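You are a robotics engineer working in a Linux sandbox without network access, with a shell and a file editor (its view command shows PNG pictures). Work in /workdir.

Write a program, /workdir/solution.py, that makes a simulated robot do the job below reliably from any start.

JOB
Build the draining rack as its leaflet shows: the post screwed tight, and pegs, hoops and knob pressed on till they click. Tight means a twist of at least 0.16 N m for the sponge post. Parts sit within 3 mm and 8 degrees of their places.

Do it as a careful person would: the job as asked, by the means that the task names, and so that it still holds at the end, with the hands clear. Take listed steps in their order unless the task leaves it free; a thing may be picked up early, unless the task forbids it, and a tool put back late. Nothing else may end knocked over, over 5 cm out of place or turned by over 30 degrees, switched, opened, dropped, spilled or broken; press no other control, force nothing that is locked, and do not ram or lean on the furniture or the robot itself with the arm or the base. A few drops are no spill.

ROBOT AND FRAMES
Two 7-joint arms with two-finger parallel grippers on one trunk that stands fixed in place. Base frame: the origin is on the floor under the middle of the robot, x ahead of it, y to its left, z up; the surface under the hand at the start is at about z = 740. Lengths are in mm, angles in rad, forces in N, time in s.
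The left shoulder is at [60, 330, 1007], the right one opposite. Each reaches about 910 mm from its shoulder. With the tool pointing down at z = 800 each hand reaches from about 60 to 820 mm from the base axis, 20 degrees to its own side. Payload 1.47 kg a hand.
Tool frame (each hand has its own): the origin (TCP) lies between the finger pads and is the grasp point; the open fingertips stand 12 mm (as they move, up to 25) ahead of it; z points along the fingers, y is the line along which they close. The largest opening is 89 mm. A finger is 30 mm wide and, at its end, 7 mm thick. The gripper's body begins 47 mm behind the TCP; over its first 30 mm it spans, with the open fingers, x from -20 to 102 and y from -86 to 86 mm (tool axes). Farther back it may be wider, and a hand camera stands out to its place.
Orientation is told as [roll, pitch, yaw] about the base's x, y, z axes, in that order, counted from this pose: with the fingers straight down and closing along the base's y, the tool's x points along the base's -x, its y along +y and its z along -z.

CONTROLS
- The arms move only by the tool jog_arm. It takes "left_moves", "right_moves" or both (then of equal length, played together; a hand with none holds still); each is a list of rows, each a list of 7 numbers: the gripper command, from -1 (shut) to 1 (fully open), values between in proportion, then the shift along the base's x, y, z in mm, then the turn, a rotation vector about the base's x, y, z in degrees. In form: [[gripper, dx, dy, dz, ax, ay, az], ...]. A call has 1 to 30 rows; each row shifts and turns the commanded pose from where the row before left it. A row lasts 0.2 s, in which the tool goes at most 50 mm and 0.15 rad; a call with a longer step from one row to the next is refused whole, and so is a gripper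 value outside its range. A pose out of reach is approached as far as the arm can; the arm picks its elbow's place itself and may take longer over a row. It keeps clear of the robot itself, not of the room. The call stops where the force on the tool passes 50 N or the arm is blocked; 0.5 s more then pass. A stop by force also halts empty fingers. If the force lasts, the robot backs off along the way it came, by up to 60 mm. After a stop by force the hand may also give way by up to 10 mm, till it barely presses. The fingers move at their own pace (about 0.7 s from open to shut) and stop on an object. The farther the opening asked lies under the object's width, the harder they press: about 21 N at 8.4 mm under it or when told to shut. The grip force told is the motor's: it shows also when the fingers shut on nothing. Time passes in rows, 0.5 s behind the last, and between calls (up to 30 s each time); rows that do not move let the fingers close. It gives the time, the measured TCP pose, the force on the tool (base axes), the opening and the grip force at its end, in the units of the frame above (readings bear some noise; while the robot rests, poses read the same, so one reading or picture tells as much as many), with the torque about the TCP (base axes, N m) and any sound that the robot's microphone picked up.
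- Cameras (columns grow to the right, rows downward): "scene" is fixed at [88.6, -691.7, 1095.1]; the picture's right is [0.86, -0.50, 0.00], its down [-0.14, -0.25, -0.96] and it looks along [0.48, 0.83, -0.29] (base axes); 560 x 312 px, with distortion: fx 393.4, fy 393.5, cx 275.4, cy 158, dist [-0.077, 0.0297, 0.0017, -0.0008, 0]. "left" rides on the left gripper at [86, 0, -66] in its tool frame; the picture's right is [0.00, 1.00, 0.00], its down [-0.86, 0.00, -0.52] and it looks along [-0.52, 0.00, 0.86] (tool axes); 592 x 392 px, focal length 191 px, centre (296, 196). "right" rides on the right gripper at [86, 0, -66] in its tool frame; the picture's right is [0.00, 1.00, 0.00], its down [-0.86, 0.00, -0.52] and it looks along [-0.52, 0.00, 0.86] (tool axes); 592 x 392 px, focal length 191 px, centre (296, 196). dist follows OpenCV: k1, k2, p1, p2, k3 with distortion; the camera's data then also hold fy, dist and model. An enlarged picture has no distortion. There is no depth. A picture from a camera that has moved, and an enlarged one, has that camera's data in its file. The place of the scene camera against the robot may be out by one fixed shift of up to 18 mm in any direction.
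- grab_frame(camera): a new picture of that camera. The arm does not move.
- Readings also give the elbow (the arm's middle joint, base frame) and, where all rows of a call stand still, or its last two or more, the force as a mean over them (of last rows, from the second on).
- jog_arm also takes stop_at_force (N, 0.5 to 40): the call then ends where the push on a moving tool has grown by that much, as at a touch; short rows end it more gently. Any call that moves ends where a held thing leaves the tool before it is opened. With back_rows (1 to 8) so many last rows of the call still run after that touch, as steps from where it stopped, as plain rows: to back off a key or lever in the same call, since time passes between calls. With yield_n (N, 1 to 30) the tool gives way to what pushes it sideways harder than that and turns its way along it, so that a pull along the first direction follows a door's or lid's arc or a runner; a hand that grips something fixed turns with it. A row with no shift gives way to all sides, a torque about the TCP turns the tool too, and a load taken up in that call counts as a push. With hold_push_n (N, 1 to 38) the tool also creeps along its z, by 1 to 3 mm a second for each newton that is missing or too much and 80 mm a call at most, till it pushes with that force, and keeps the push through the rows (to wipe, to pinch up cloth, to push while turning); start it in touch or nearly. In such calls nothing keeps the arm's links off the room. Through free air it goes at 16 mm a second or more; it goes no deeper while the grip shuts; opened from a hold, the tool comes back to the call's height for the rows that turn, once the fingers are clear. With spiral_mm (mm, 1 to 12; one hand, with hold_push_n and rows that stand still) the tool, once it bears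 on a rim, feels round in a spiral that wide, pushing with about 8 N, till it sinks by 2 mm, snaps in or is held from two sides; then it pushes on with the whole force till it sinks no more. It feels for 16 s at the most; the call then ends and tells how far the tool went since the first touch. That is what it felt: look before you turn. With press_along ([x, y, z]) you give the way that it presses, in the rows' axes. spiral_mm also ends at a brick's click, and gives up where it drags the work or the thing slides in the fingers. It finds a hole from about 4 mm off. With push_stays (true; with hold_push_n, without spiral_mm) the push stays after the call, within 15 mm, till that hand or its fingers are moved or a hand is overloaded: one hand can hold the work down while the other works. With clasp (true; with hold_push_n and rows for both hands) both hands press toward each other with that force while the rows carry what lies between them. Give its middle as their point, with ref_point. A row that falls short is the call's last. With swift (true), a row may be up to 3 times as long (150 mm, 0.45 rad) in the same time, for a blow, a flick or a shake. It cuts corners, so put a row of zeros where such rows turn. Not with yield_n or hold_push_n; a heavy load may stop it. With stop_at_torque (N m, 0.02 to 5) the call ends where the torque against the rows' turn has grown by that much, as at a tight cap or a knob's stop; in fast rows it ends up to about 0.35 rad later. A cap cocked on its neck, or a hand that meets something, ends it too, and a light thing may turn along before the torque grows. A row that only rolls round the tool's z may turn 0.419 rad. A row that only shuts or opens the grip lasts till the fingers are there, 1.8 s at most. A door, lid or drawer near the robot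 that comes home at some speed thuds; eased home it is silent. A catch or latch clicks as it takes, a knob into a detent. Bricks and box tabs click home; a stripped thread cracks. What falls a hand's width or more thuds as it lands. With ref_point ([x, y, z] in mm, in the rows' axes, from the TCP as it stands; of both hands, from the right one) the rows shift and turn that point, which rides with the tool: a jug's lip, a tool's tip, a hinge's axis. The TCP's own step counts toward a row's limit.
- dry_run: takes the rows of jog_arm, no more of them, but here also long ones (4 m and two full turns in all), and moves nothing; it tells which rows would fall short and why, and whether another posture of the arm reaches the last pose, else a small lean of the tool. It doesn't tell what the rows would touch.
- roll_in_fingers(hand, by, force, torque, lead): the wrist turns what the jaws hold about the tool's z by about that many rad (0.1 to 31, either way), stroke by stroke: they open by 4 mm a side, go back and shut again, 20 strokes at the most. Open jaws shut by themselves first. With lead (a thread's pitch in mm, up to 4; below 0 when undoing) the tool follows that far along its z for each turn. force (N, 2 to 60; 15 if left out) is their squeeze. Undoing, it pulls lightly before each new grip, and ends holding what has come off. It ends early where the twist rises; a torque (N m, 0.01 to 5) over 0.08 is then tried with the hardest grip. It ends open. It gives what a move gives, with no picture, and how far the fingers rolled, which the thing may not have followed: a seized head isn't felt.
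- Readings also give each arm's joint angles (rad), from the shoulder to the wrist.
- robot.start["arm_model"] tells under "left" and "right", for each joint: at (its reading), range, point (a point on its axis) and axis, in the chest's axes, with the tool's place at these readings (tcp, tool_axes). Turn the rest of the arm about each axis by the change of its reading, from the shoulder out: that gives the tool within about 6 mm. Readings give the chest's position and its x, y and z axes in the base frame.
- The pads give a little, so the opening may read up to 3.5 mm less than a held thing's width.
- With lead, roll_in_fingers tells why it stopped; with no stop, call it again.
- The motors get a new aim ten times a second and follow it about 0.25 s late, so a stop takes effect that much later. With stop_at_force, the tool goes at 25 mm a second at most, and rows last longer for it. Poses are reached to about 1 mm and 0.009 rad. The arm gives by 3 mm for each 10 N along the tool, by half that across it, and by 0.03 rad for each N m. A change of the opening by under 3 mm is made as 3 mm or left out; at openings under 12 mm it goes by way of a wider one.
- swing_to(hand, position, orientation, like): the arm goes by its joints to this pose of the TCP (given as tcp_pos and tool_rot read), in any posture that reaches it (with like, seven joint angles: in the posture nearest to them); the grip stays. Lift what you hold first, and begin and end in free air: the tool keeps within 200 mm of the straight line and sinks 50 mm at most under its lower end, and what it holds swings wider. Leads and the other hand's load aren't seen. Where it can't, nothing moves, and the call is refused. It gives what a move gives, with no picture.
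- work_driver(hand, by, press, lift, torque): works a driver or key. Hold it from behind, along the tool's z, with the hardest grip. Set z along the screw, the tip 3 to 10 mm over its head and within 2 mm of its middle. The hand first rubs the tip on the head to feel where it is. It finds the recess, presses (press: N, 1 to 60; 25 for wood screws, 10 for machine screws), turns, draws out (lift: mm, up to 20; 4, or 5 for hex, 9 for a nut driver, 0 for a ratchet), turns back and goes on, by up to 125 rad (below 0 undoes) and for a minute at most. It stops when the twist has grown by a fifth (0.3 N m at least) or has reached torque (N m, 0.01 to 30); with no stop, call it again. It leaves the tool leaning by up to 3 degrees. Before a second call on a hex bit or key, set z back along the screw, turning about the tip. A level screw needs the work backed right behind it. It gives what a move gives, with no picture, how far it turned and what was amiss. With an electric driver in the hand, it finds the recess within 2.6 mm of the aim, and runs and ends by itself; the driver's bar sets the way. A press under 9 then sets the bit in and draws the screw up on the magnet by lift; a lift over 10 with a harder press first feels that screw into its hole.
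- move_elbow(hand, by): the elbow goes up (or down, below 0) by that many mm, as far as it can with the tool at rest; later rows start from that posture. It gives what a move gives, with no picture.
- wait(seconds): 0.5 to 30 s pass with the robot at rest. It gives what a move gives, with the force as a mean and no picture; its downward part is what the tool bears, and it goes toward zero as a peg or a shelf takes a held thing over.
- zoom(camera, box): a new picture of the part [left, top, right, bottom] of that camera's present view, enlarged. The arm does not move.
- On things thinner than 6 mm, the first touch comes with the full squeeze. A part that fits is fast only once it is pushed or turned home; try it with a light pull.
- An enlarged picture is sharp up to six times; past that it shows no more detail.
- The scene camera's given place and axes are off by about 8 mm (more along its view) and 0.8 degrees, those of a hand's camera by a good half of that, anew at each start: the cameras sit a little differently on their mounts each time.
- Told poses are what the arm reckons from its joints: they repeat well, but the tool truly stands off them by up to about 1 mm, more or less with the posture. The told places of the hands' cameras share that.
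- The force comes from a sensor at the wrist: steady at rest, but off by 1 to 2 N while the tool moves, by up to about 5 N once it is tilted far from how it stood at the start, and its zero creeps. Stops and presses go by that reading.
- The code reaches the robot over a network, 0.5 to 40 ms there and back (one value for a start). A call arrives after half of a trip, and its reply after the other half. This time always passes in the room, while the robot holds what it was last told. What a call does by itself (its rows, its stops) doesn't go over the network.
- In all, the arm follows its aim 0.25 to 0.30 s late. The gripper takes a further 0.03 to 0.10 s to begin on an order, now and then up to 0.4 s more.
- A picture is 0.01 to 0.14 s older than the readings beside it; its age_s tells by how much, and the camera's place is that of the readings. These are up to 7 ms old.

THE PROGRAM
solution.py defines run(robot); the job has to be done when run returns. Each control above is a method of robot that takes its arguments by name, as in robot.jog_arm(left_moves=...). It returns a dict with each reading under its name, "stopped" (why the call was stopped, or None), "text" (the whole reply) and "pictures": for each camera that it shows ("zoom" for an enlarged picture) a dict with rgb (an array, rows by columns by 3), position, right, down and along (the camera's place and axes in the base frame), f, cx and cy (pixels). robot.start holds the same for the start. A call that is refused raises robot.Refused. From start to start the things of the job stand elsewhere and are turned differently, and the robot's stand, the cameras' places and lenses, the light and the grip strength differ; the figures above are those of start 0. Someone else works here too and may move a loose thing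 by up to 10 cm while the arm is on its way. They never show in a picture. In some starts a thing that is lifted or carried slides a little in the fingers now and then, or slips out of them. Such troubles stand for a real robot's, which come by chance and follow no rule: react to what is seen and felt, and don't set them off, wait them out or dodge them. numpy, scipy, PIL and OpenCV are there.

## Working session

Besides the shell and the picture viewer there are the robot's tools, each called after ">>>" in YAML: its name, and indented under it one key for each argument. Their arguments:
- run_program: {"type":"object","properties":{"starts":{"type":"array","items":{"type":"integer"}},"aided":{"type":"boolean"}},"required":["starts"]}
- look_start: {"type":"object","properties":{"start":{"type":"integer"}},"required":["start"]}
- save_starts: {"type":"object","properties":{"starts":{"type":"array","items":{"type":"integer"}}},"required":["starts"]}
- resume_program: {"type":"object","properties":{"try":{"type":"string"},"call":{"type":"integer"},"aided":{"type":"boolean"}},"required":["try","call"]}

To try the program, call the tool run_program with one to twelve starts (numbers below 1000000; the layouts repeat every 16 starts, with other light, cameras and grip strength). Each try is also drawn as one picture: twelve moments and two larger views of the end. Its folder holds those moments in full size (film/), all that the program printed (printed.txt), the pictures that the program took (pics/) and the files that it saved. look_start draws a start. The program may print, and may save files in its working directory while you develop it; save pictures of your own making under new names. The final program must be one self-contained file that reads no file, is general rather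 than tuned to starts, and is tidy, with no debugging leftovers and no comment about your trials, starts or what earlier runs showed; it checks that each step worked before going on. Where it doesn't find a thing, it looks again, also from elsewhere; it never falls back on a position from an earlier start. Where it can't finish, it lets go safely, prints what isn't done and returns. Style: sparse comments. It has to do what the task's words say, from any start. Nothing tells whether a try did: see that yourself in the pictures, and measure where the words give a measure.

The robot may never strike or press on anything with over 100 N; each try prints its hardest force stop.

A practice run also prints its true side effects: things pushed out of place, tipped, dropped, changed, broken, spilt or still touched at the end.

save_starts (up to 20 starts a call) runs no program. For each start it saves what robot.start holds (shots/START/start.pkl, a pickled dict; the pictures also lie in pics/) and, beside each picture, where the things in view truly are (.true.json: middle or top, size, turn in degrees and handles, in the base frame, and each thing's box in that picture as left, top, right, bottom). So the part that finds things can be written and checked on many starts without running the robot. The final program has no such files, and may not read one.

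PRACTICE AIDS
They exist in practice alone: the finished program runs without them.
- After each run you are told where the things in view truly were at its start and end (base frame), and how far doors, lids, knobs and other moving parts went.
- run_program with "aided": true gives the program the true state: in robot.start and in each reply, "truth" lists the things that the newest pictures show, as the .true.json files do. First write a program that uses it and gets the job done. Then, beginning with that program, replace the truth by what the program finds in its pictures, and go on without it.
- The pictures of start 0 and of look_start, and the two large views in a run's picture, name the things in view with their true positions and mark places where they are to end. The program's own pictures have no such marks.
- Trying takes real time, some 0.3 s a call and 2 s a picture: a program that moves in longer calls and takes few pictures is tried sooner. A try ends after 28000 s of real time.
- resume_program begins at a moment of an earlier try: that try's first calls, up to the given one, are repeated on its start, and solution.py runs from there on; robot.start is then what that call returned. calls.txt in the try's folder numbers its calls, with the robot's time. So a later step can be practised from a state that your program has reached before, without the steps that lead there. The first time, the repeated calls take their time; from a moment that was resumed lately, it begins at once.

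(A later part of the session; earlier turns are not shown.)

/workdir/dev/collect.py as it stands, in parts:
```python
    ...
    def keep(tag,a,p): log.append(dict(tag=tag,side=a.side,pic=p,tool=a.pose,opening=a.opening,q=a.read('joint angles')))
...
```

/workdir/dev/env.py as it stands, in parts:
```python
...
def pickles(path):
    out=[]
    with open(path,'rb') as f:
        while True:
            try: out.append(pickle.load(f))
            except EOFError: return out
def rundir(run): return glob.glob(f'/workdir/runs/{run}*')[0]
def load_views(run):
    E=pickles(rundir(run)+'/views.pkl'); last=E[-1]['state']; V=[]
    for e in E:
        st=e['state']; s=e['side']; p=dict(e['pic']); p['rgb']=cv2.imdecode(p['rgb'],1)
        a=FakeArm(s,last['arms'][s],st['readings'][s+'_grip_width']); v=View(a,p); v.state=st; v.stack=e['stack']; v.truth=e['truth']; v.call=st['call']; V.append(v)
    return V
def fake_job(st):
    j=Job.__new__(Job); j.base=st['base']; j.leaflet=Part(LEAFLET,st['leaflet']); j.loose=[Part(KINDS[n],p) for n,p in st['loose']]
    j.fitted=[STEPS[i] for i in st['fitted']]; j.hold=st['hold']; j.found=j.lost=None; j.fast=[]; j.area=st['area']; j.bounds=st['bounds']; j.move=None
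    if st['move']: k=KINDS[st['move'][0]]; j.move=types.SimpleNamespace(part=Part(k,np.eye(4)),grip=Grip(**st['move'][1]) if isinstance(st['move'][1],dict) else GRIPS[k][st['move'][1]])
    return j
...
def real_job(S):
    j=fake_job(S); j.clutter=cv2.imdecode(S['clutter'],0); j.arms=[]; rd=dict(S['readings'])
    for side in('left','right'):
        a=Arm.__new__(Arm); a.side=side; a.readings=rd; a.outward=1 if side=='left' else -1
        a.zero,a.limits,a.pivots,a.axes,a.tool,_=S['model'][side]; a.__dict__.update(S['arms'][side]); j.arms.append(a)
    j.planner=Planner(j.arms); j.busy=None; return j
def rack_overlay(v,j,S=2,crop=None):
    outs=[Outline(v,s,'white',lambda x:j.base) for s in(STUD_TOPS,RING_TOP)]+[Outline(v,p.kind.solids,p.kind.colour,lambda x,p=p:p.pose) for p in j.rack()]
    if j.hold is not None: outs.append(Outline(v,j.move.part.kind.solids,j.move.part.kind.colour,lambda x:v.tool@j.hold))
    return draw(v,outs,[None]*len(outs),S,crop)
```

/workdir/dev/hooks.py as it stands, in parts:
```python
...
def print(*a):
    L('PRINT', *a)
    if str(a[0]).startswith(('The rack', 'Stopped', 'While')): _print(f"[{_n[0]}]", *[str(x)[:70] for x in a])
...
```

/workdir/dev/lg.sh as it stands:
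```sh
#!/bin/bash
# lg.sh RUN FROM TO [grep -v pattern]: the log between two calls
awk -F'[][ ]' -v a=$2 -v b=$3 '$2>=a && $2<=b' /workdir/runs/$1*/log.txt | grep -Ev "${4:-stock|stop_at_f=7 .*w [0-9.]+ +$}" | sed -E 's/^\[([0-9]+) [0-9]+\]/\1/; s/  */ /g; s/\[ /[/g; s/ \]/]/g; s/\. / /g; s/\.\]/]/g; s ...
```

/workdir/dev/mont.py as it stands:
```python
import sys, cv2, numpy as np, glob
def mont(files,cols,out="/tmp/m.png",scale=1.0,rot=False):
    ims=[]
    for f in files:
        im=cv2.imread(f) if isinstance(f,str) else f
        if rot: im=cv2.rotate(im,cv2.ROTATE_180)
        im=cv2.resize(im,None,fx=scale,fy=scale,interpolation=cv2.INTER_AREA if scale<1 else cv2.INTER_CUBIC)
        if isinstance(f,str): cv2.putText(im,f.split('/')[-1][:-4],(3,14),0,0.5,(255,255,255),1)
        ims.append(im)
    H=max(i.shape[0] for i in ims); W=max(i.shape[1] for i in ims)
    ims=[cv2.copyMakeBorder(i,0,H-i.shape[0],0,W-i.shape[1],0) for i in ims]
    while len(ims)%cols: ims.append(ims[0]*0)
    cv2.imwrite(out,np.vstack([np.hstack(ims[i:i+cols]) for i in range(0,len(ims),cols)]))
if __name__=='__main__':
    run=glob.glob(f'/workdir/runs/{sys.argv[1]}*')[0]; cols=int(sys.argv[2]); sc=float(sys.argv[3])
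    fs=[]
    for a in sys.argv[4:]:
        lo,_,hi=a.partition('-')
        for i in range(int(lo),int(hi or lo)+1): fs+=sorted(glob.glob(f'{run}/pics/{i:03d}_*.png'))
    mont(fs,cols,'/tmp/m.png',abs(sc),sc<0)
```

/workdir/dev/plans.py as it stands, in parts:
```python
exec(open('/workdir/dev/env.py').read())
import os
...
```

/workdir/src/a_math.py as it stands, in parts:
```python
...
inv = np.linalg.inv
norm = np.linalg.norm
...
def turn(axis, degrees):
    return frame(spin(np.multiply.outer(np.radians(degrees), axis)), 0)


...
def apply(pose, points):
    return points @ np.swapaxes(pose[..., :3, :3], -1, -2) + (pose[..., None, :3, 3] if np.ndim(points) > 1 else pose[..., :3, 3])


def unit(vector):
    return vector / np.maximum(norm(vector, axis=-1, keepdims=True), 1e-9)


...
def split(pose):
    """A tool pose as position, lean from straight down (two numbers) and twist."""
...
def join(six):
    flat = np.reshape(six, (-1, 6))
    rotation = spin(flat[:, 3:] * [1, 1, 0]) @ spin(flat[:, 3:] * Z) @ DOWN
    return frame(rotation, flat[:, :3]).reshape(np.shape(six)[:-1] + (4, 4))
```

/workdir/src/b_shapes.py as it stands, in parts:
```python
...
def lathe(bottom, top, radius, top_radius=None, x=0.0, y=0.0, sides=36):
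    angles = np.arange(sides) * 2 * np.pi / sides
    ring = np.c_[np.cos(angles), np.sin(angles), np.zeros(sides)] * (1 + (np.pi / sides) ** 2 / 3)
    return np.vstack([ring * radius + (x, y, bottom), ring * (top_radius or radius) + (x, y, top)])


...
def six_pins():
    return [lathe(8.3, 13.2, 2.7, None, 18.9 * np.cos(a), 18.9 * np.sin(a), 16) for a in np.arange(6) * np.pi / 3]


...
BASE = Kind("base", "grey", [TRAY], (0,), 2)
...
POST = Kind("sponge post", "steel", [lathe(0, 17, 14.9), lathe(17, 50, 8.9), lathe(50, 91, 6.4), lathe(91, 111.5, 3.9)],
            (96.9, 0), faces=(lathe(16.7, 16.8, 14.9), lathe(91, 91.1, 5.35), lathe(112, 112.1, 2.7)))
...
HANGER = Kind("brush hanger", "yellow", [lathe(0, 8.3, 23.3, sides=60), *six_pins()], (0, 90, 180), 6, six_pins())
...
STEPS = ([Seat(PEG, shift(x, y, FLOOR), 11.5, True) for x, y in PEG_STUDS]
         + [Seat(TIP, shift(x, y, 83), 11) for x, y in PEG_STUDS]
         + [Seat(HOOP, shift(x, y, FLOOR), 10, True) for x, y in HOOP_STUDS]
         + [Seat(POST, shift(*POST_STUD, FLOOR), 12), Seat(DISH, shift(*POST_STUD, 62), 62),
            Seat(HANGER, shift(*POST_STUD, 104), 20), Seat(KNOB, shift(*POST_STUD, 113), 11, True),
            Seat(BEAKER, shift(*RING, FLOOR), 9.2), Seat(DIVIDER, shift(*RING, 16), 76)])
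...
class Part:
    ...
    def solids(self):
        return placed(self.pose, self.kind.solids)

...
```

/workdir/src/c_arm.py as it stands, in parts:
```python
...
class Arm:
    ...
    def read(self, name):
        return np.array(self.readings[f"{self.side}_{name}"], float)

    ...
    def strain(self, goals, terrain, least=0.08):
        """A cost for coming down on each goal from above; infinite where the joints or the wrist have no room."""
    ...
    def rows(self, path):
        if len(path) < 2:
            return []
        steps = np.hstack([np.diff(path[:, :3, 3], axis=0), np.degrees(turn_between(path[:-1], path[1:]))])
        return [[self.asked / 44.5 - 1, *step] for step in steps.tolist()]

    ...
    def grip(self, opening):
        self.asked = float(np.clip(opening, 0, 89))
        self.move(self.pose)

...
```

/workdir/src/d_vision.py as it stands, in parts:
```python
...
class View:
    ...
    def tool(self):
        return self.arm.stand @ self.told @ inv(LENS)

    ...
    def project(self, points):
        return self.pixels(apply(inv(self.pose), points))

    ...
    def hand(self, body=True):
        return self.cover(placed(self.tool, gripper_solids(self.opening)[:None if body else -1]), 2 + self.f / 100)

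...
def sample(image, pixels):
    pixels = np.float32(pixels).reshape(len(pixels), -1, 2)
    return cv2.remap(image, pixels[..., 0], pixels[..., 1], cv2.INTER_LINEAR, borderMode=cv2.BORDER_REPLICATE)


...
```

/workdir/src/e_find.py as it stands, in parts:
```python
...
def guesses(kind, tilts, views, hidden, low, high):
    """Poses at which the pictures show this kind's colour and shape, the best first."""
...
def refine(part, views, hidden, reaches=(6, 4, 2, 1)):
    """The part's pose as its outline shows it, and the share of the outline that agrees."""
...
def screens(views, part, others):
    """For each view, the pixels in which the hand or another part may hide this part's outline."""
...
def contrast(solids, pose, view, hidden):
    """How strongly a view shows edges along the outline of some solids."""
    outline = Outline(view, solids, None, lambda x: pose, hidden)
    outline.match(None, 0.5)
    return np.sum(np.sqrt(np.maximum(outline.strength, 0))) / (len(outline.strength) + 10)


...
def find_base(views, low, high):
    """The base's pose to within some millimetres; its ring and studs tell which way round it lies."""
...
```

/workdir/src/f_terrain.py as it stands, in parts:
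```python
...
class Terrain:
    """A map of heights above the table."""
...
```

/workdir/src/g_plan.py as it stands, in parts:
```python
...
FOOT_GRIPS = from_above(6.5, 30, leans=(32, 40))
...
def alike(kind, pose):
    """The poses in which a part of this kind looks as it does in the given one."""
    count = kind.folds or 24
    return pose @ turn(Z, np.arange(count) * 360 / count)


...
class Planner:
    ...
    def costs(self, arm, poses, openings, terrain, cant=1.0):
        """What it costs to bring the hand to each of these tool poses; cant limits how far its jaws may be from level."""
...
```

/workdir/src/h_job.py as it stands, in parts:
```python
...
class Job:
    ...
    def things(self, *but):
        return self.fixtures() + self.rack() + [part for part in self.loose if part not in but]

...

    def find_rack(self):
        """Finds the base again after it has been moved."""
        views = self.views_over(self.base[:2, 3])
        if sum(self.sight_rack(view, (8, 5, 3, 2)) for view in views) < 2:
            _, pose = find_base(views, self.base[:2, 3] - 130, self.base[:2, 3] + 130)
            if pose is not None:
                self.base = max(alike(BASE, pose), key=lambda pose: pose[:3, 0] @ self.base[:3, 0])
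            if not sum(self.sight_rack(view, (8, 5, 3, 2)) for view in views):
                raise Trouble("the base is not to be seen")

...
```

View /tmp/m.png

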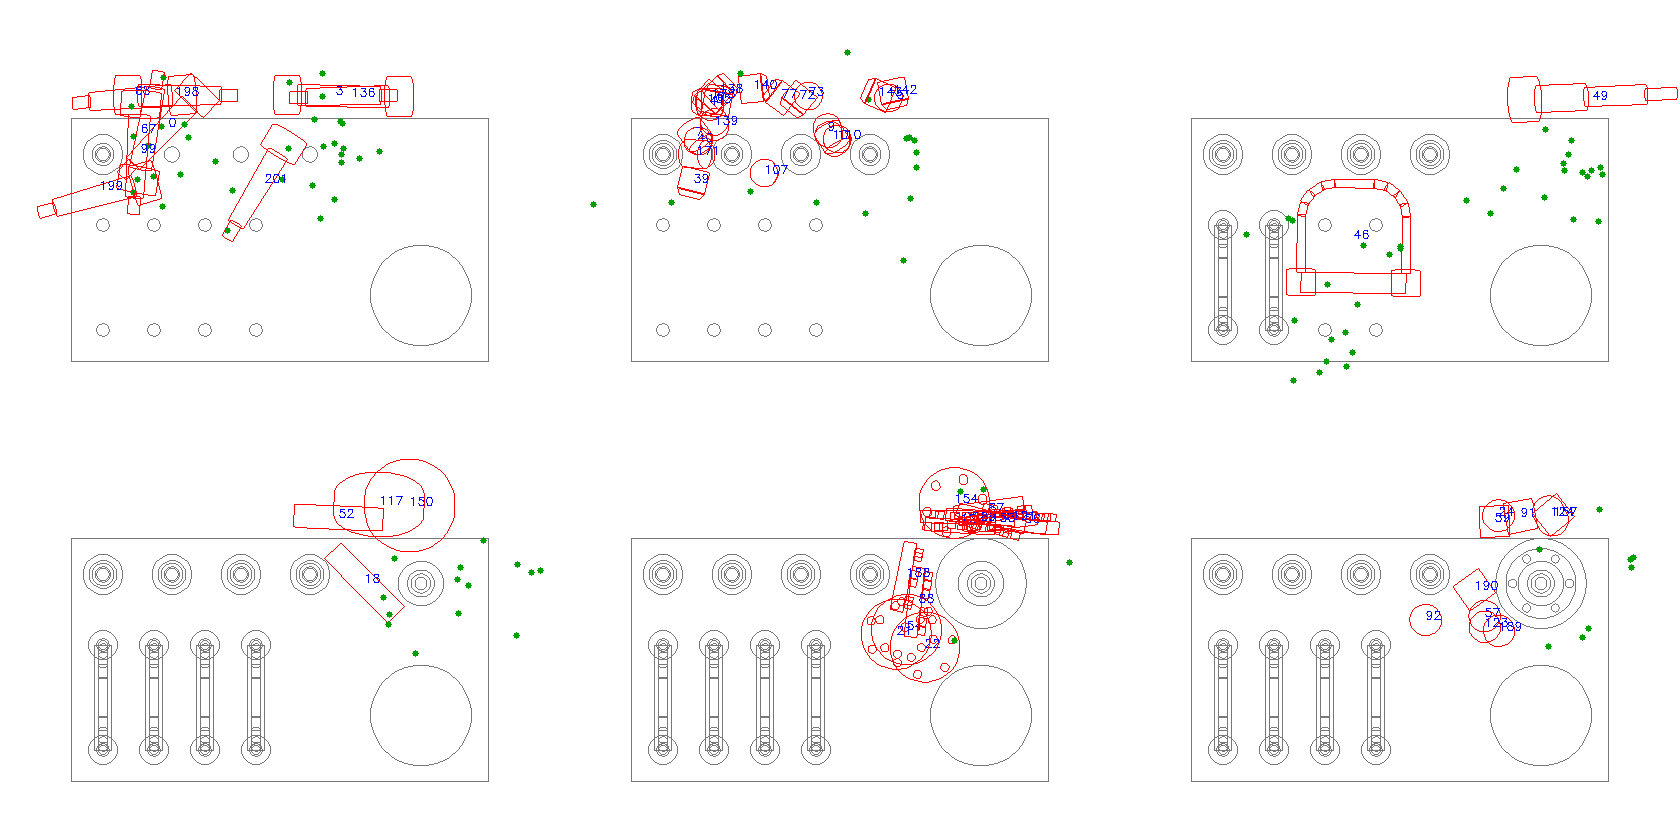

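```bash
cd /workdir; python3 - <<'P'
p='/workdir/dev/env.py'; s=open(p).read()
s=s.replace("def load_views(run):\n    E=pickles(rundir(run)+'/views.pkl'); last=E[-1]['state']; V=[]\n    for e in E:\n","_E={}\ndef load_views(run,a=0,b=1e9,keep=lambda e:True):\n    if run not in _E: _E.clear(); _E[run]=pickles(rundir(run)+'/views.pkl')\n    E=_E[run]; last=E[-1]['state']; V=[]\n    for e in E:\n        if not(a<=e['state']['call']<=b and keep(e)): continue\n")
s+='''
def state_at(run,call): return [s for s in pickles(rundir(run)+'/states.pkl') if s['call']<=call][-1]
def true(v,name): return [t for t in v.truth or () if name in t['name']]
def sheet(ims,cols=3,size=(592,392)):
    ims=[cv2.resize(i,size) if size else i for i in ims]; h=max(i.shape[0] for i in ims); w=max(i.shape[1] for i in ims)
    ims=[np.pad(i,((0,h-i.shape[0]),(0,w-i.shape[1]),(0,0))) for i in ims]; ims+=[ims[0]*0]*(-len(ims)%cols)
    cv2.imwrite('/tmp/m.png',np.vstack([np.hstack(ims[k:k+cols]) for k in range(0,len(ims),cols)]))
'''
open(p,'w').write(s)
P
python3 - <<'P'
exec(open('/workdir/dev/env.py').read())
ims=[]
for run,c in(('028_start42',1658),('028_start41',1368),('028_start43',1106)):
    V=load_views(run,c-12,c); v=V[-1]; j=fake_job(v.state); ims.append(rack_overlay(v,j,1))
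    print(run,v.call,j.base[:3,3],np.degrees(np.arctan2(j.base[1,0],j.base[0,0])),true(v,'base'))
    if c!=1658:
        q,pose=find_base(V[-3:],j.base[:2,3]-130,j.base[:2,3]+130); print(q,pose is not None and pose[:3,[0,3]].T)
        print([(round(s,2),p[:2,3],p[:2,0]) for s,p in guesses(BASE,(0,),V[-3:],[v.hand() for v in V[-3:]],j.base[:2,3]-130,j.base[:2,3]+130)[:3]])
sheet(ims)
P
```

```text
Traceback (most recent call last):
  File "<stdin>", line 4, in <module>
  File "<string>", line 23, in load_views
TypeError: '<=' not supported between instances of 'FakeArm' and 'int'
```

View /tmp/m.png

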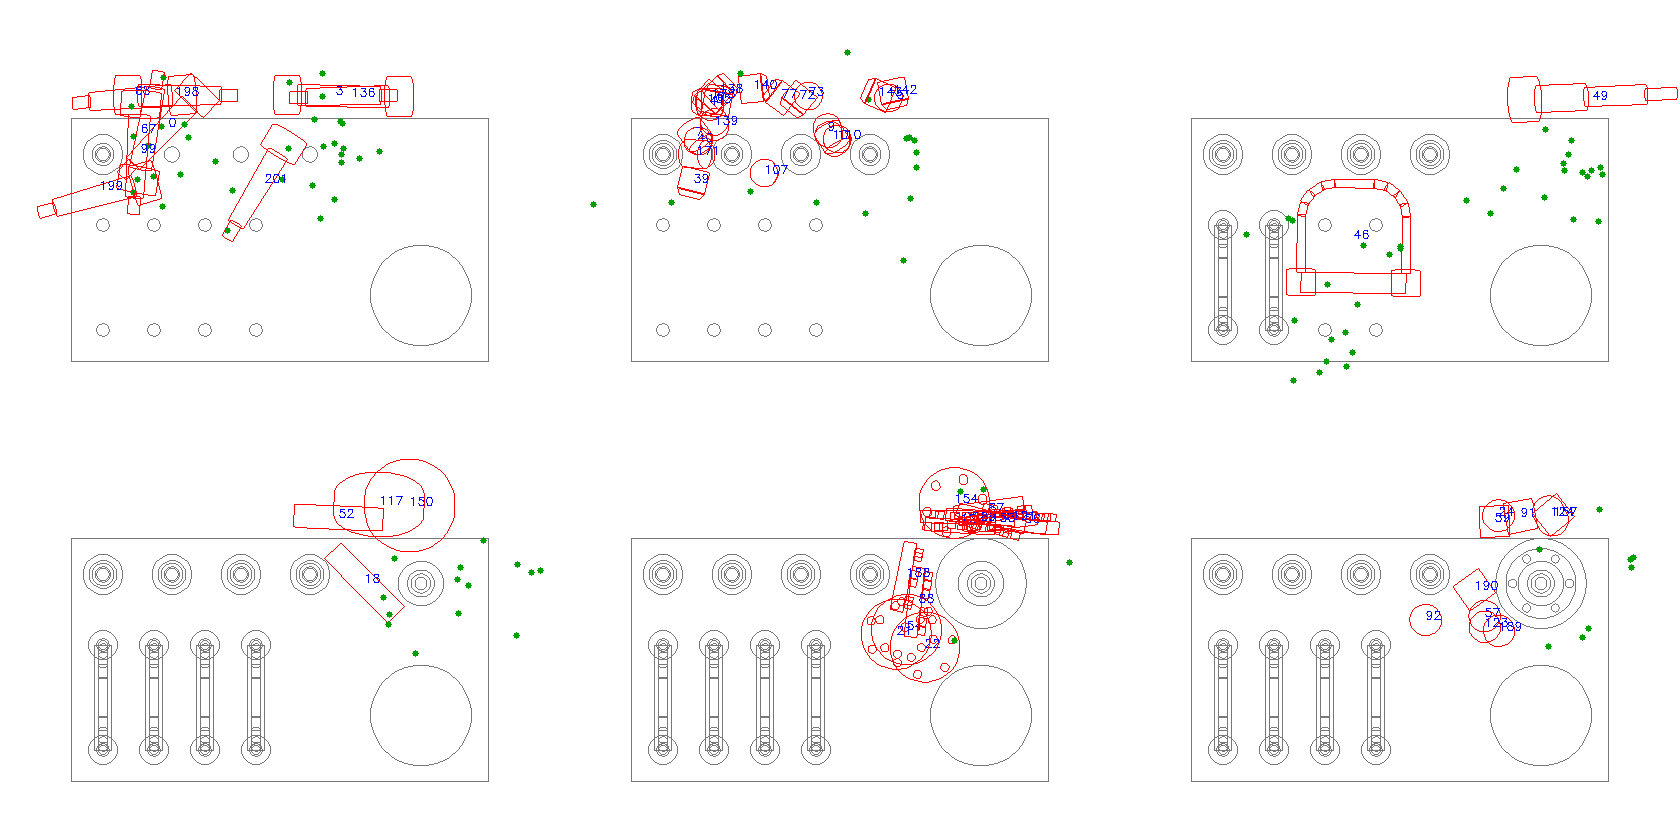

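```bash
cd /workdir; sed -i 's/def load_views(run,a=0,b=1e9/def load_views(run,c0=0,c1=1e9/; s/if not(a<=e\[.state.\]\[.call.\]<=b and/if not(c0<=e["state"]["call"]<=c1 and/' dev/env.py; rm /tmp/m.png
python3 - <<'P'
exec(open('/workdir/dev/env.py').read())
ims=[]
for run,c in(('028_start42',1658),('028_start41',1368),('028_start43',1106)):
    V=load_views(run,c-12,c); v=V[-1]; j=fake_job(v.state); ims.append(rack_overlay(v,j,1))
    print(run,v.call,j.base[:3,3],np.degrees(np.arctan2(j.base[1,0],j.base[0,0])),true(v,'base'))
    if c!=1658:
        q,pose=find_base(V[-3:],j.base[:2,3]-130,j.base[:2,3]+130); print(q,pose is not None and pose[:3,[0,3]].T)
        print([(round(s,2),p[:2,3],p[:2,0]) for s,p in guesses(BASE,(0,),V[-3:],[v.hand() for v in V[-3:]],j.base[:2,3]-130,j.base[:2,3]+130)[:3]])
sheet(ims)
P
```

```text
028_start42 1658 [650.05  31.95 740.3 ] -95.94788845536077 [{'name': 'draining rack base', 'centre': [659.0, 32.0, 752.0], 'size': [280.0, 164.0, 24.0], 'yaw': -95.0, 'tilt': 0, 'foot_top_z': [740.0, 764.0]}]
028_start41 1368 [550.23 -99.51 739.62] -87.74267789215739 [{'name': 'draining rack base', 'centre': [596.0, -97.0, 752.0], 'size': [280.0, 164.0, 24.0], 'yaw': -88.0, 'tilt': 0, 'foot_top_z': [740.0, 764.0]}]
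0.14415660407084405 [[ -0.88  -0.48   0.  ]
 [661.78  -7.3  740.  ]]
[(np.float32(0.53), array([ 682.23, -127.51]), array([-0.85,  0.53])), (np.float32(0.45), array([ 498.23, -179.51]), array([0.62, 0.79])), (np.float32(0.43), array([662.23,  -3.51]), array([0.88, 0.47]))]
028_start43 1106 [616.6   -6.85 739.74] -93.59662630243007 [{'name': 'draining rack base', 'centre': [662.0, -10.0, 752.0], 'size': [280.0, 164.0, 24.0], 'yaw': -94.0, 'tilt': 0, 'foot_top_z': [740.0, 764.0]}]
0.1564962660932117 [[ -0.99   0.12   0.  ]
 [712.96 -87.4  740.  ]]
[(np.float32(0.56), array([704.6 , -90.85]), array([-0.99,  0.14])), (np.float32(0.5), array([708.6 ,  33.15]), array([1.  , 0.07])), (np.float32(0.36), array([584.6 ,   9.15]), array([-0.44,  0.9 ]))]
```

View /tmp/m.png

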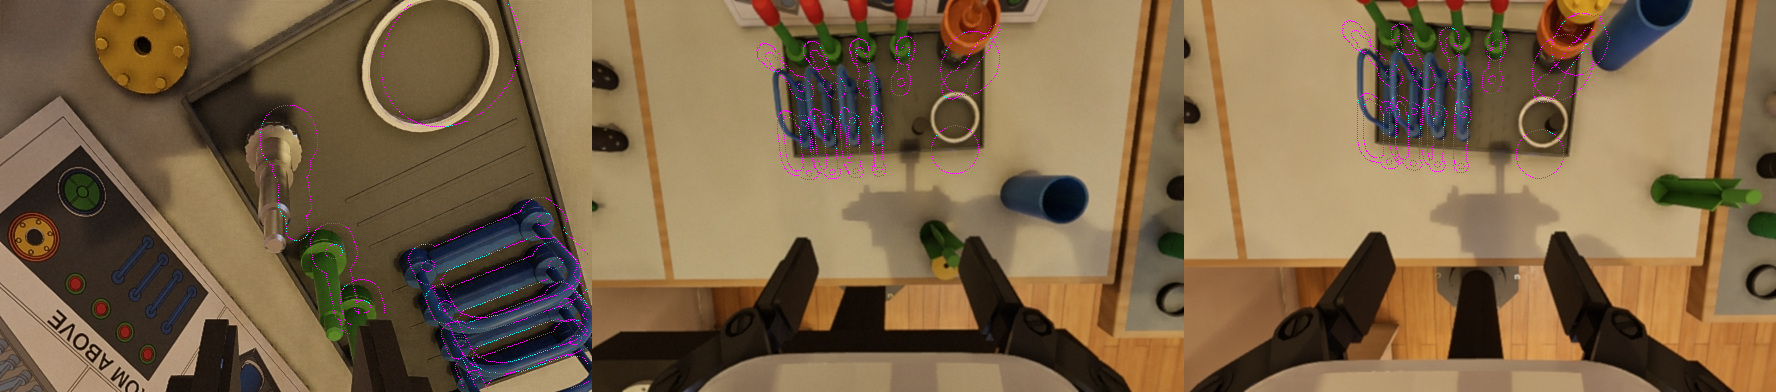

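```bash
cd /workdir; X="candid|sight_rack|^\S+ \S+  +[0-9.]+:"; dev/lg.sh 028_start43 1160 1186 "$X" | head -14; echo; dev/lg.sh 028_start38 3080 3106 "$X" | head -14; echo; dev/lg.sh 028_start41 1985 1998 "$X" | head; echo; dev/lg.sh 028_start42 430 500 "$X" | grep -E "MOVE|PRINT" | head -6; dev/lg.sh 028_start42 1206 1214 "$X"; dev/lg.sh 028_start43 743 770 "$X" | grep -E "base|MOVE";  dev/lg.sh 028_start43 895 902 ; dev/lg.sh 028_start38 135 169 "$X" | grep -E "PRINT|DRY|MOVE|sight"
```

```text
1166 PRINT found knob [597.8 118.4 750.4] [-0.5 10 -0] False False
1166 MOVE knob [597.8 118.4 750.4] left lean 54+ skew 0 cost 6.9 [590 94 740]
1171 sight_part q 0.31 n 82 [-1 1.3 -1.3]
1176 l 3 f7 [596.6 142.4 775.4] F [-2.8 1.6 2.5] w 34.3 row 3: TOUCH 
1176 PRINT knob: the fingers met something on the way to the knob
1178 MOVE knob [596.7 119.7 750.4] left lean 36- skew 0 cost 7.0 [590 94 740]
1181 sight_part q 0.41 n 82 [-0.3 -1.6 0.2]
1186 l 3 f7 [596.1 145.7 773.5] F [-2.5 1.4 1.6] w 34.6 row 3: TOUCH 
1186 PRINT knob: the fingers met something on the way to the knob

3082 sight_load q 0.61/0.61 [-2.3 -0 -0.5] [0 -0 0]
3084 r 11 f3 [507.5 -24.9 784.9] F [1.6 -1 1] w 15.5 row 9: TOUCH 
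3085 grip 29 29.5 0.1 [507.5 -24.9 784.8] [1.9 -1 0.3]
3088 MOVE cutlery divider [462 -32 764.7] right lean 90+ skew 0 cost 5.6 [496 -66 764.7]
3091 sight_part q 0.77 n 284 [1 2.2 -0.8]
3096 r 3 f7 [502.5 -29.5 789.6] F [1.6 -1 0.9] w 29.5 row 3: TOUCH 
3096 PRINT cutlery divider: the fingers met something on the way to the cutlery divider
3098 MOVE cutlery divider [462.9 -29.2 764.7] right lean 90- skew 0 cost 5.8 [510.1 58 764.7]
3101 sight_part q 0.82 n 299 [-1.1 -0 -0.1]
3106 r 3 f7 [501.7 -30.9 789.5] F [1.4 -0.9 1.1] w 29.5 row 3: TOUCH 
3106 PRINT cutlery divider: the fingers met something on the way to the cutlery divider

1986 PRINT found cutlery divider [360 -281.7 764.7] [-6.4 -7.7 0] False False
1986 MOVE cutlery divider [360 -281.7 764.7] left lean 90+ skew 0 cost 8.7 [388 -154 764.7]
1991 sight_part q 0.31 n 282 [-4 -1.6 0.2]
1997 grip 0 0.0 23.1 [323.8 -319.8 784.5] [-1 0.3 0.3]
1998 grip 30 28.7 0.1 [323.7 -320.1 784.3] [-1 0 0.7]
1998 PRINT cutlery divider: the fingers did not shut on the cutlery divider

446 MOVE plate hoop [606.1 229 778.7] left lean 0+ skew 0 cost 2.0 [526 298 740]
464 MOVE plate hoop [526 298 778.7] left lean 0+ skew 0 cost 2.0 [512 18 740]
482 MOVE plate hoop [512 18 778.7] left lean 0+ skew 0 cost 2.0 [522 224 740]
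1206 STEP 7 peg tip
1206 MOVE peg tip [520 108 749.2] left lean 60+ skew 0 cost 6.1 final
1209 sight_part q 0.75 n 87 [2.5 1.1 -1.4]
1214 l 3 f7 [534.7 108.2 784] F [0.6 1.1 1.1] w 32.8 row 3: TOUCH 
1214 PRINT peg tip: the fingers met something on the way to the peg tip
764 base [661.8 -10.5 740.7] -93.6
764 MOVE sponge post [646.9 -291.2 756.1] right lean 65+ skew 22 cost 7.1 [492 82 740]
895 twist 0.110 roll -2.37
896 grip 27 26.7 0.0 [706.7 -106.7 828.8] [-0.4 0.3 -0.2]
902 sight_rack q 0.71 n 1016 [1.1 0.2 0 0.2]
902 sits q 0.71 n 147 [-0.1 0.1 0.1]
902 tighten
902 PRINT sponge post: there is no room for the hand
141 PRINT cup peg: the left hand did not get through (it fell short)
144 sight_load q 0.89/0.89 [1.3 0.3 -1.9] [-0.3 0.8 0]
150 MOVE cup peg [428 48 754] right lean 45- skew 0 cost 3.9 final
155 sight_part q 0.95 n 206 [1.3 0.3 -0.2]
162 PRINT DROP
169 sight_load q 0.11/0.17 [0 0 0] [0 0 0]
169 PRINT cup peg: there is no room for the hand
```

```bash
cd /workdir; python3 - <<'P'
exec(open('/workdir/dev/env.py').read())
def crop(v,p,r=28,size=196):
    c=v.project(np.array(p,float)[None])[0]; k=r*v.f/apply(inv(v.pose),np.array(p,float))[2]
    M=np.array([[size/2/k,0,size/2-c[0]*size/2/k],[0,size/2/k,size/2-c[1]*size/2/k]]); im=cv2.warpAffine(v.rgb[...,::-1],M,(size,size),flags=cv2.INTER_CUBIC)
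    im=np.uint8(255*(im/255)**0.7); cv2.putText(im,str(v.call),(2,12),0,.4,(255,255,255)); return im
open('/workdir/dev/env.py','a').write('''
def crop(v,p,r=28,size=196):
    c=v.project(np.array(p,float)[None])[0]; k=r*v.f/apply(inv(v.pose),np.array(p,float))[2]
    M=np.array([[size/2/k,0,size/2-c[0]*size/2/k],[0,size/2/k,size/2-c[1]*size/2/k]]); im=cv2.warpAffine(v.rgb[...,::-1],M,(size,size),flags=cv2.INTER_CUBIC)
    im=np.uint8(255*(im/255)**0.7); cv2.putText(im,str(v.call),(2,12),0,.4,(255,255,255)); return im
''')
ims=[]
for v in load_views('028_start38',1006,1480):
    s=v.state; k=[p for n,p in s['loose'] if n=='knob']
    if 'sight_part' in v.stack or (v.f>200 and 'search' in v.stack) : ims.append(crop(v,apply(k[0],10*Z) if k else (638,-150,761)))
    elif s['hold'] is not None and 'peek' not in v.stack and 'find_rack' not in v.stack and len(ims)<18: ims.append(crop(v,apply(v.tool@s['hold'],10*Z)))
print(len(ims)); sheet(ims[:18],6,None)
S=state_at('028_start43',903); j=real_job(S); seat=STEPS[12]
shaft = Part(replace(POST, solids=POST.solids[2:]), j.base @ seat.pose)
tools, middle = alike(POST, shaft.pose)[:, None] @ np.array([grip.pose for grip in FOOT_GRIPS]), shaft.pose[:3, 3]
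near_=sorted(j.loose,key=lambda p:norm(p.middle-middle))
for n in range(4):
    terrain = Terrain(j.clutter, [thing for thing in j.things(*near_[:n]) if thing.kind is not POST] + [shaft])
    T=tools.reshape(-1,4,4); a=j.arms[1]
    print(n,near_[n].kind.name,near_[n].middle); print(''.join('%d'%min(c,8) if np.isfinite(c) else '-' for c in j.planner.costs(a,T,(30,44),terrain))[::2],''.join('%d'%min(c,8) if np.isfinite(c) else '-' for c in j.planner.costs(a,T,(30,44),terrain))[1::2])
print(''.join('%d'%min(c,8) if np.isfinite(c) else '-' for c in a.strain(T,terrain))[::2])
P
```

```text
20
0 cutlery beaker [ 722.8  -202.6   779.65]
-------------0-0-------------------------------- -------------2-2--------------------------------
1 sponge dish [ 591.99 -196.81  747.5 ]
-------------0-0-0-0-0-0-0-0-0------------------ -------------2-0-0-0-0-0-0-0--------------------
2 knob [ 497.37 -101.5   749.65]
-------------0-0-0-0-0-0-0-0-0------------------ -------------2-0-0-0-0-0-0-0--------------------
3 brush hanger [ 475.13 -219.35  746.6 ]
-------------0-0-0-0-0-0-0-0-0------------------ -------------2-0-0-0-0-0-0-0--------------------
----000000000000000000000000--------------------
```

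View /tmp/m.png

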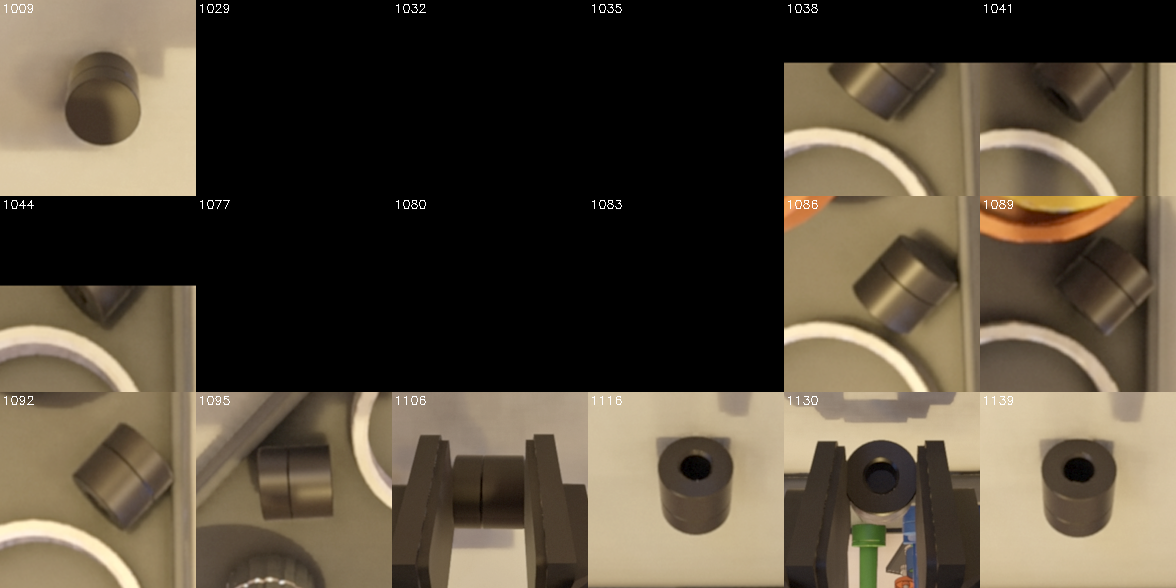

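```bash
cd /workdir; X="candid|sight_rack|^\S+ \S+  +[0-9.]+:"; dev/lg.sh 028_start38 1090 1170 "$X" | grep -E "MOVE|PRINT|sight_|DRY" | head -20; cat > dev/mouth.py <<'P'
exec(open('/workdir/dev/env.py').read())
import os
def hole(part,view,hidden):
    height,radius=part.kind.mouth; out=[]
    for pose in(part.pose,part.pose@part.kind.overturn):
        eye=unit(apply(inv(pose),view.pose[:3,3])-height*Z)
        if eye[2]*(1 if height else -1)>0.15:
            ring=lambda r:apply(pose,lathe(height,height,r)[:36]); lum=view.smooth.mean(2)
            R=np.vstack(part.kind.solids)[:,0].max()
            inner,outer=(np.median(sample(lum,view.project(ring(r)))) for r in(radius*.6 if radius<9 else radius-2.5,(radius+R)/2))
            return eye[2]*(1 if height else -1),pose is part.pose,contrast([lathe(height,height+.1,radius)],pose,view,hidden),inner/outer
for d in sorted(sum([glob.glob(f'/workdir/runs/{r}*') for r in sys.argv[1].split(',')],[])):
    run=os.path.basename(d); rows={}
    for v in load_views(run,0,1900 if '38' in run else 1600,lambda e:'sight_part' in e['stack']):
        j=fake_job(v.state); c=np.array(v.rgb.shape[1::-1])/2
        part=min(j.loose,key=lambda p:norm(v.project(p.middle[None])[0]-c))
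        if not part.kind.mouth: continue
        hidden=screens([v],part,j.things(part)); part.pose,q=refine(part,[v],hidden); h=hole(part,v,hidden[0])
        if h and q>.35: rows.setdefault((part.kind.name.split()[-1],'open' if h[1] else 'shut'),[]).append('%.1f/%.2f'%h[2:]+('(%d,%.1f)'%(v.call,h[0]) if h[0]<.6 else ''))
    print(run[9:],'; '.join(f'{k[0]} {k[1]} '+' '.join(r[:7]) for k,r in rows.items()))
P
python3 dev/mouth.py 024,025,028
```

```text
1092 PRINT found knob [640.8 -156.8 762.4] [-6.7 7.4 0] True False
1092 MOVE knob [640.8 -156.8 762.4] right lean 90+ skew 0 cost 0.5 IMPROVISED
1095 sight_part q 0.49 n 80 [-2.9 -1.3 2.4]
1106 sight_load q 0.89/0.89 [-1.2 0 0.8] [-0 -0.1 0]
1112 MOVE knob [462 -38 750.4] right lean 54+ skew 0 cost 6.0 [462 -128 740]
1116 sight_part q 0.78 n 82 [-1.7 2.6 -0.2]
1119 DRY 19 t: row 17, 18 (row 17: joint 7 at its end (1 is at the shoulder); short by 2.0 mm and 0.052 rad; another posture of the arm reaches the la
1123 DRY 17 t: row 16, 17 (row 16: joint 7 at its end (1 is at the shoulder); short by 2.0 mm and 0.052 rad; another posture of the arm reaches the la
1125 DRY 17 t: row 16, 17 (row 16: joint 7 at its end (1 is at the shoulder); short by 2.0 mm and 0.052 rad; another posture of the arm reaches the la
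1125 PRINT knob: the right hand did not get through (it would fall short)
1130 sight_load q 0.56/0.74 [1.8 0.2 -1.5] [-0.1 0.8 -0]
1136 MOVE knob [462 -38 750.4] right lean 54+ skew 0 cost 5.7 [462 -38 740]
1139 sight_part q 0.85 n 83 [-0.6 0.1 -1.1]
1148 sight_load q 0.84/0.84 [0.8 -0 -0.1] [0 -0.8 0]
1154 MOVE knob [462 -38 749.6] right lean 15+ skew 0 cost 2.4 final
1157 sight_part q 0.83 n 73 [-0.8 0.6]
1170 sight_load q 0.85/0.85 [-0.9 0 0.1] [0 0.3 0]
32 tip shut 0.8/1.04 0.7/0.99 0.8/1.06 0.8/1.05; dish open 3.9/0.50; knob shut 0.6/1.03; beaker open 5.0/0.23
33 tip shut 0.7/1.04 0.8/1.05 0.8/1.08 0.7/1.09 0.8/1.10; dish open 4.2/0.45; knob shut 0.8/1.44; beaker open 3.9/0.30
34 tip shut 0.8/1.07 0.8/1.09 0.8/0.98 1.0/1.11; dish open 4.3/0.41 4.0/0.41; knob shut 0.7/1.01; beaker open 3.5/0.26
35 tip shut 0.9/0.99 0.6/1.03 0.8/1.07 0.7/1.10 0.8/1.00; dish open 3.7/0.50; knob shut 0.7/1.01; beaker open 3.7/0.45
36 tip shut 0.7/1.10 0.8/0.99 0.8/1.12 0.7/1.05; dish open 4.9/0.57; knob shut 0.9/1.02 0.8/1.04; beaker open 3.8/0.34
37 tip shut 0.8/1.01 0.7/1.03 1.2/0.66 1.0/1.02; dish open 3.3/0.44
39 
40 tip shut 0.7/1.06 0.6/1.04 0.6/1.04 0.9/1.20; dish open 3.7/0.52; knob shut 0.5/1.03; beaker open 3.9/0.40
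38 tip shut 0.7/1.05 0.7/1.01 0.7/1.09 0.9/0.94; dish open 3.9/0.30 3.5/0.58 3.7/0.47; knob shut 1.1/0.76 2.9/0.05 2.9/0.06 2.8/0.82 2.8/0.02 3.0/0.02
41 tip shut 1.0/1.31 0.7/1.04 0.7/1.06 0.6/1.04; dish open 3.5/0.44 3.6/0.42; knob shut 0.6/1.03
42 tip shut 0.7/1.05 0.8/1.04 0.7/1.09 1.0/1.29 1.2/0.52 1.2/0.37 2.5/0.55(1255,0.4); tip open 0.8/1.12; dish open 4.6/0.42 4.2/0.41 4.6/0.38
43 tip shut 0.9/1.06 1.1/1.17 0.9/1.07 0.9/1.03 1.0/1.16; tip open 3.7/0.37(339,0.5); dish open 3.8/0.44; knob shut 0.8/1.07 1.2/1.03(1181,0.3) 1.8/1.05(1191,0.3) 1.0/0.97 1.1/1.07(1213,0.4) 0.9/0.96; beaker open 4.5/0.22 3.4/0.43 3.6/0.43 3.6/0.43 3.6/0.44 3.6/0.42 3.6/0.42
```

```bash
cd /workdir; X="sight_rack|^\S+ \S+  +[0-9.]+:"; W=200 dev/lg.sh 028_start38 905 1006 "$X" | grep -E "MOVE|PRINT|sight_|candid|sits" | head -20; python3 - <<'P'
exec(open('/workdir/dev/env.py').read())
ims=[]
for v in load_views('028_start38',905,1006):
    s=v.state; k=[p for n,p in s['loose'] if n=='brush hanger']
    if 'sight_part' in v.stack or (v.f>200 and 'search' in v.stack) : ims.append(crop(v,apply(k[0],6*Z) if k else (569,-66,759),38))
    elif s['hold'] is not None and 'peek' not in v.stack and 'find_rack' not in v.stack and len(ims)<18: ims.append(crop(v,apply(v.tool@s['hold'],6*Z),38))
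    elif 'sits' in v.stack: ims.append(crop(v,apply(s['base']@STEPS[14].pose,6*Z),38))
print(len(ims)); sheet(ims[:12],6,None)
P
grep -h "sight_rack q 0.[0-3]" runs/02[45]*/log.txt | wc -l; grep -h "sight_rack q" runs/02[45]*/log.txt | awk '{print $5}' | sort -n | head -12 | tr '\n' ' '
```

```text
908 PRINT DROP
909 PRINT brush hanger: the brush hanger has slipped out of the fingers
918 candidates [('1.78', [568.0, -66.0, 759.0], [0.0, 0.0, 10.0], 0), ('1.78', [569.0, -67.0, 759.0], [0.0, -0.0, -10.0], 0), ('1.76', [569.0, -66.0, 759.0], [-0.0, -0.0, -10.0], 0), ('1.48', [569.0, 
927 candidates [('1.98', [569.0, -66.0, 759.0], [0.0, -0.0, -10.0], 0), ('1.97', [569.0, -66.0, 759.0], [0.0, 0.0, -10.0], 0), ('1.95', [569.0, -66.0, 759.0], [-0.0, -0.0, -10.0], 0), ('1.91', [569.0,
927 PRINT found brush hanger [569 -66.4 758.6] [0 -0 -10] True False
930 MOVE brush hanger [569 -66.4 758.6] right lean 168+ skew 0 cost -0.0 IMPROVISED
933 sight_part q 0.72 n 151 [-2.4 -1.5 0.3]
944 sight_load q 0.32/0.45 [-1.9 0 1.5] [-0 4.5 0]
950 MOVE brush hanger [460 -36 746.6] right lean 126- skew 0 cost 6.4 [422.7 -120.7 763.3]
953 sight_part q 0.53 n 153 [1.6 -0.4 0]
962 sight_load q 0.40/0.70 [-2.4 -0.1 -2.2] [-0 7.7 -0]
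968 MOVE brush hanger [419.5 -117.5 763.3] right lean 30- skew 0 cost 3.1 final
971 sight_part q 0.70 n 135 [2.3 -1.9 -0.2]
984 sight_load q 0.74/0.74 [-0.2 -0 1] [-0 -0.7 -0]
1006 sits q 0.76 n 144 [-0 0.1 0.5]
1006 MOVE knob [461.7 -191.5 749.6] right lean 0+ skew 0 cost 2.3 final
10
0
0.52 0.53 0.53 0.55 0.56 0.56 0.58 0.59 0.59 0.59 0.60 0.60 
```

View /tmp/m.png

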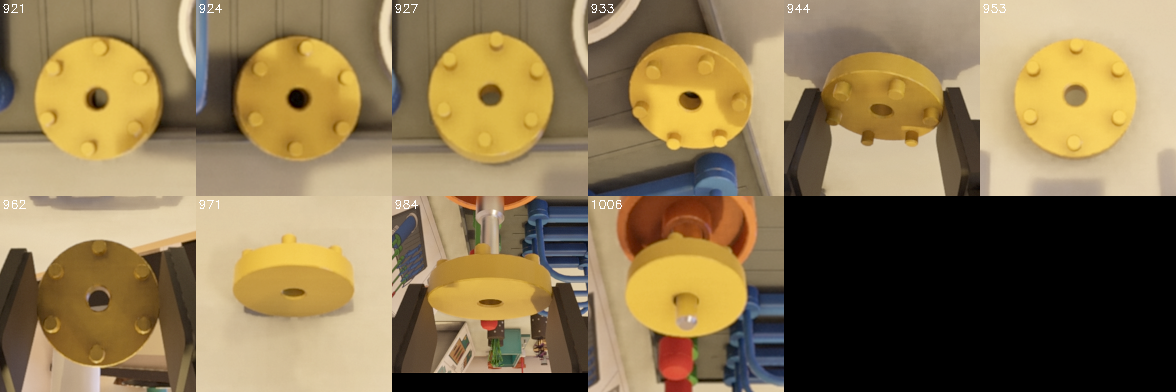

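```bash
cd /workdir; cat > dev/pins.py <<'P'
exec(open('/workdir/dev/env.py').read())
import os
TOPS=[s[len(s)//2:] for s in six_pins()]; TOPS=[np.vstack([t,t-.1*Z]) for t in TOPS]
for d in sorted(sum([glob.glob(f'/workdir/runs/{r}*') for r in sys.argv[1].split(',')],[])):
    run=os.path.basename(d); rows=[]
    for v in load_views(run,0,1600,lambda e:'sight_part' in e['stack']):
        j=fake_job(v.state); c=np.array(v.rgb.shape[1::-1])/2
        part=min(j.loose,key=lambda p:norm(v.project(p.middle[None])[0]-c))
        if part.kind is not HANGER: continue
        hidden=screens([v],part,j.things(part)); e=unit(apply(inv(part.pose),v.pose[:3,3]))[2]
        if e<0: part.pose=part.pose@HANGER.overturn
        part.pose,q=refine(part,[v],hidden); poses=part.pose@turn(Z,np.arange(-30,30,3))
        a=[contrast(HANGER.marks,p,v,hidden[0]) for p in poses]
        rows.append('%d e%.1f q%.2f %.1f/%.1f'%(v.call,e,q,max(a),np.median(a)))
    print(run[4:],' | '.join(rows))
P
python3 dev/pins.py 024,025,026,028
```

```text
start32 673 e1.0 q0.81 3.7/1.9
start33 725 e0.9 q0.87 3.3/1.8 | 728 e1.0 q0.79 3.3/1.7
start34 765 e1.0 q0.90 2.9/1.6 | 768 e1.0 q0.82 3.2/1.8
start35 1370 e0.9 q0.87 3.3/2.0 | 1373 e0.9 q0.93 3.6/2.0
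start36 646 e1.0 q0.97 3.5/1.7
start37 664 e1.0 q0.97 3.7/1.7 | 667 e1.0 q0.97 3.7/1.7
start39 
start40 828 e0.9 q0.94 3.2/1.8
start37 735 e-0.9 q0.64 1.6/1.6 | 749 e-0.5 q0.32 2.0/1.7 | 790 e-1.0 q0.66 1.4/1.4 | 811 e0.4 q0.66 3.3/2.3
start38 689 e0.7 q0.27 2.5/2.1 | 898 e0.9 q0.89 3.0/1.6 | 901 e0.9 q0.95 3.0/1.7 | 933 e-0.8 q0.55 3.0/2.1 | 953 e-1.0 q0.80 3.3/1.7 | 971 e0.5 q0.70 1.6/1.4
start41 959 e1.0 q0.97 3.2/1.6
start42 
start43 986 e1.0 q0.97 3.1/1.8 | 1018 e1.0 q0.97 3.0/1.5 | 1021 e1.0 q0.97 3.2/1.6
```

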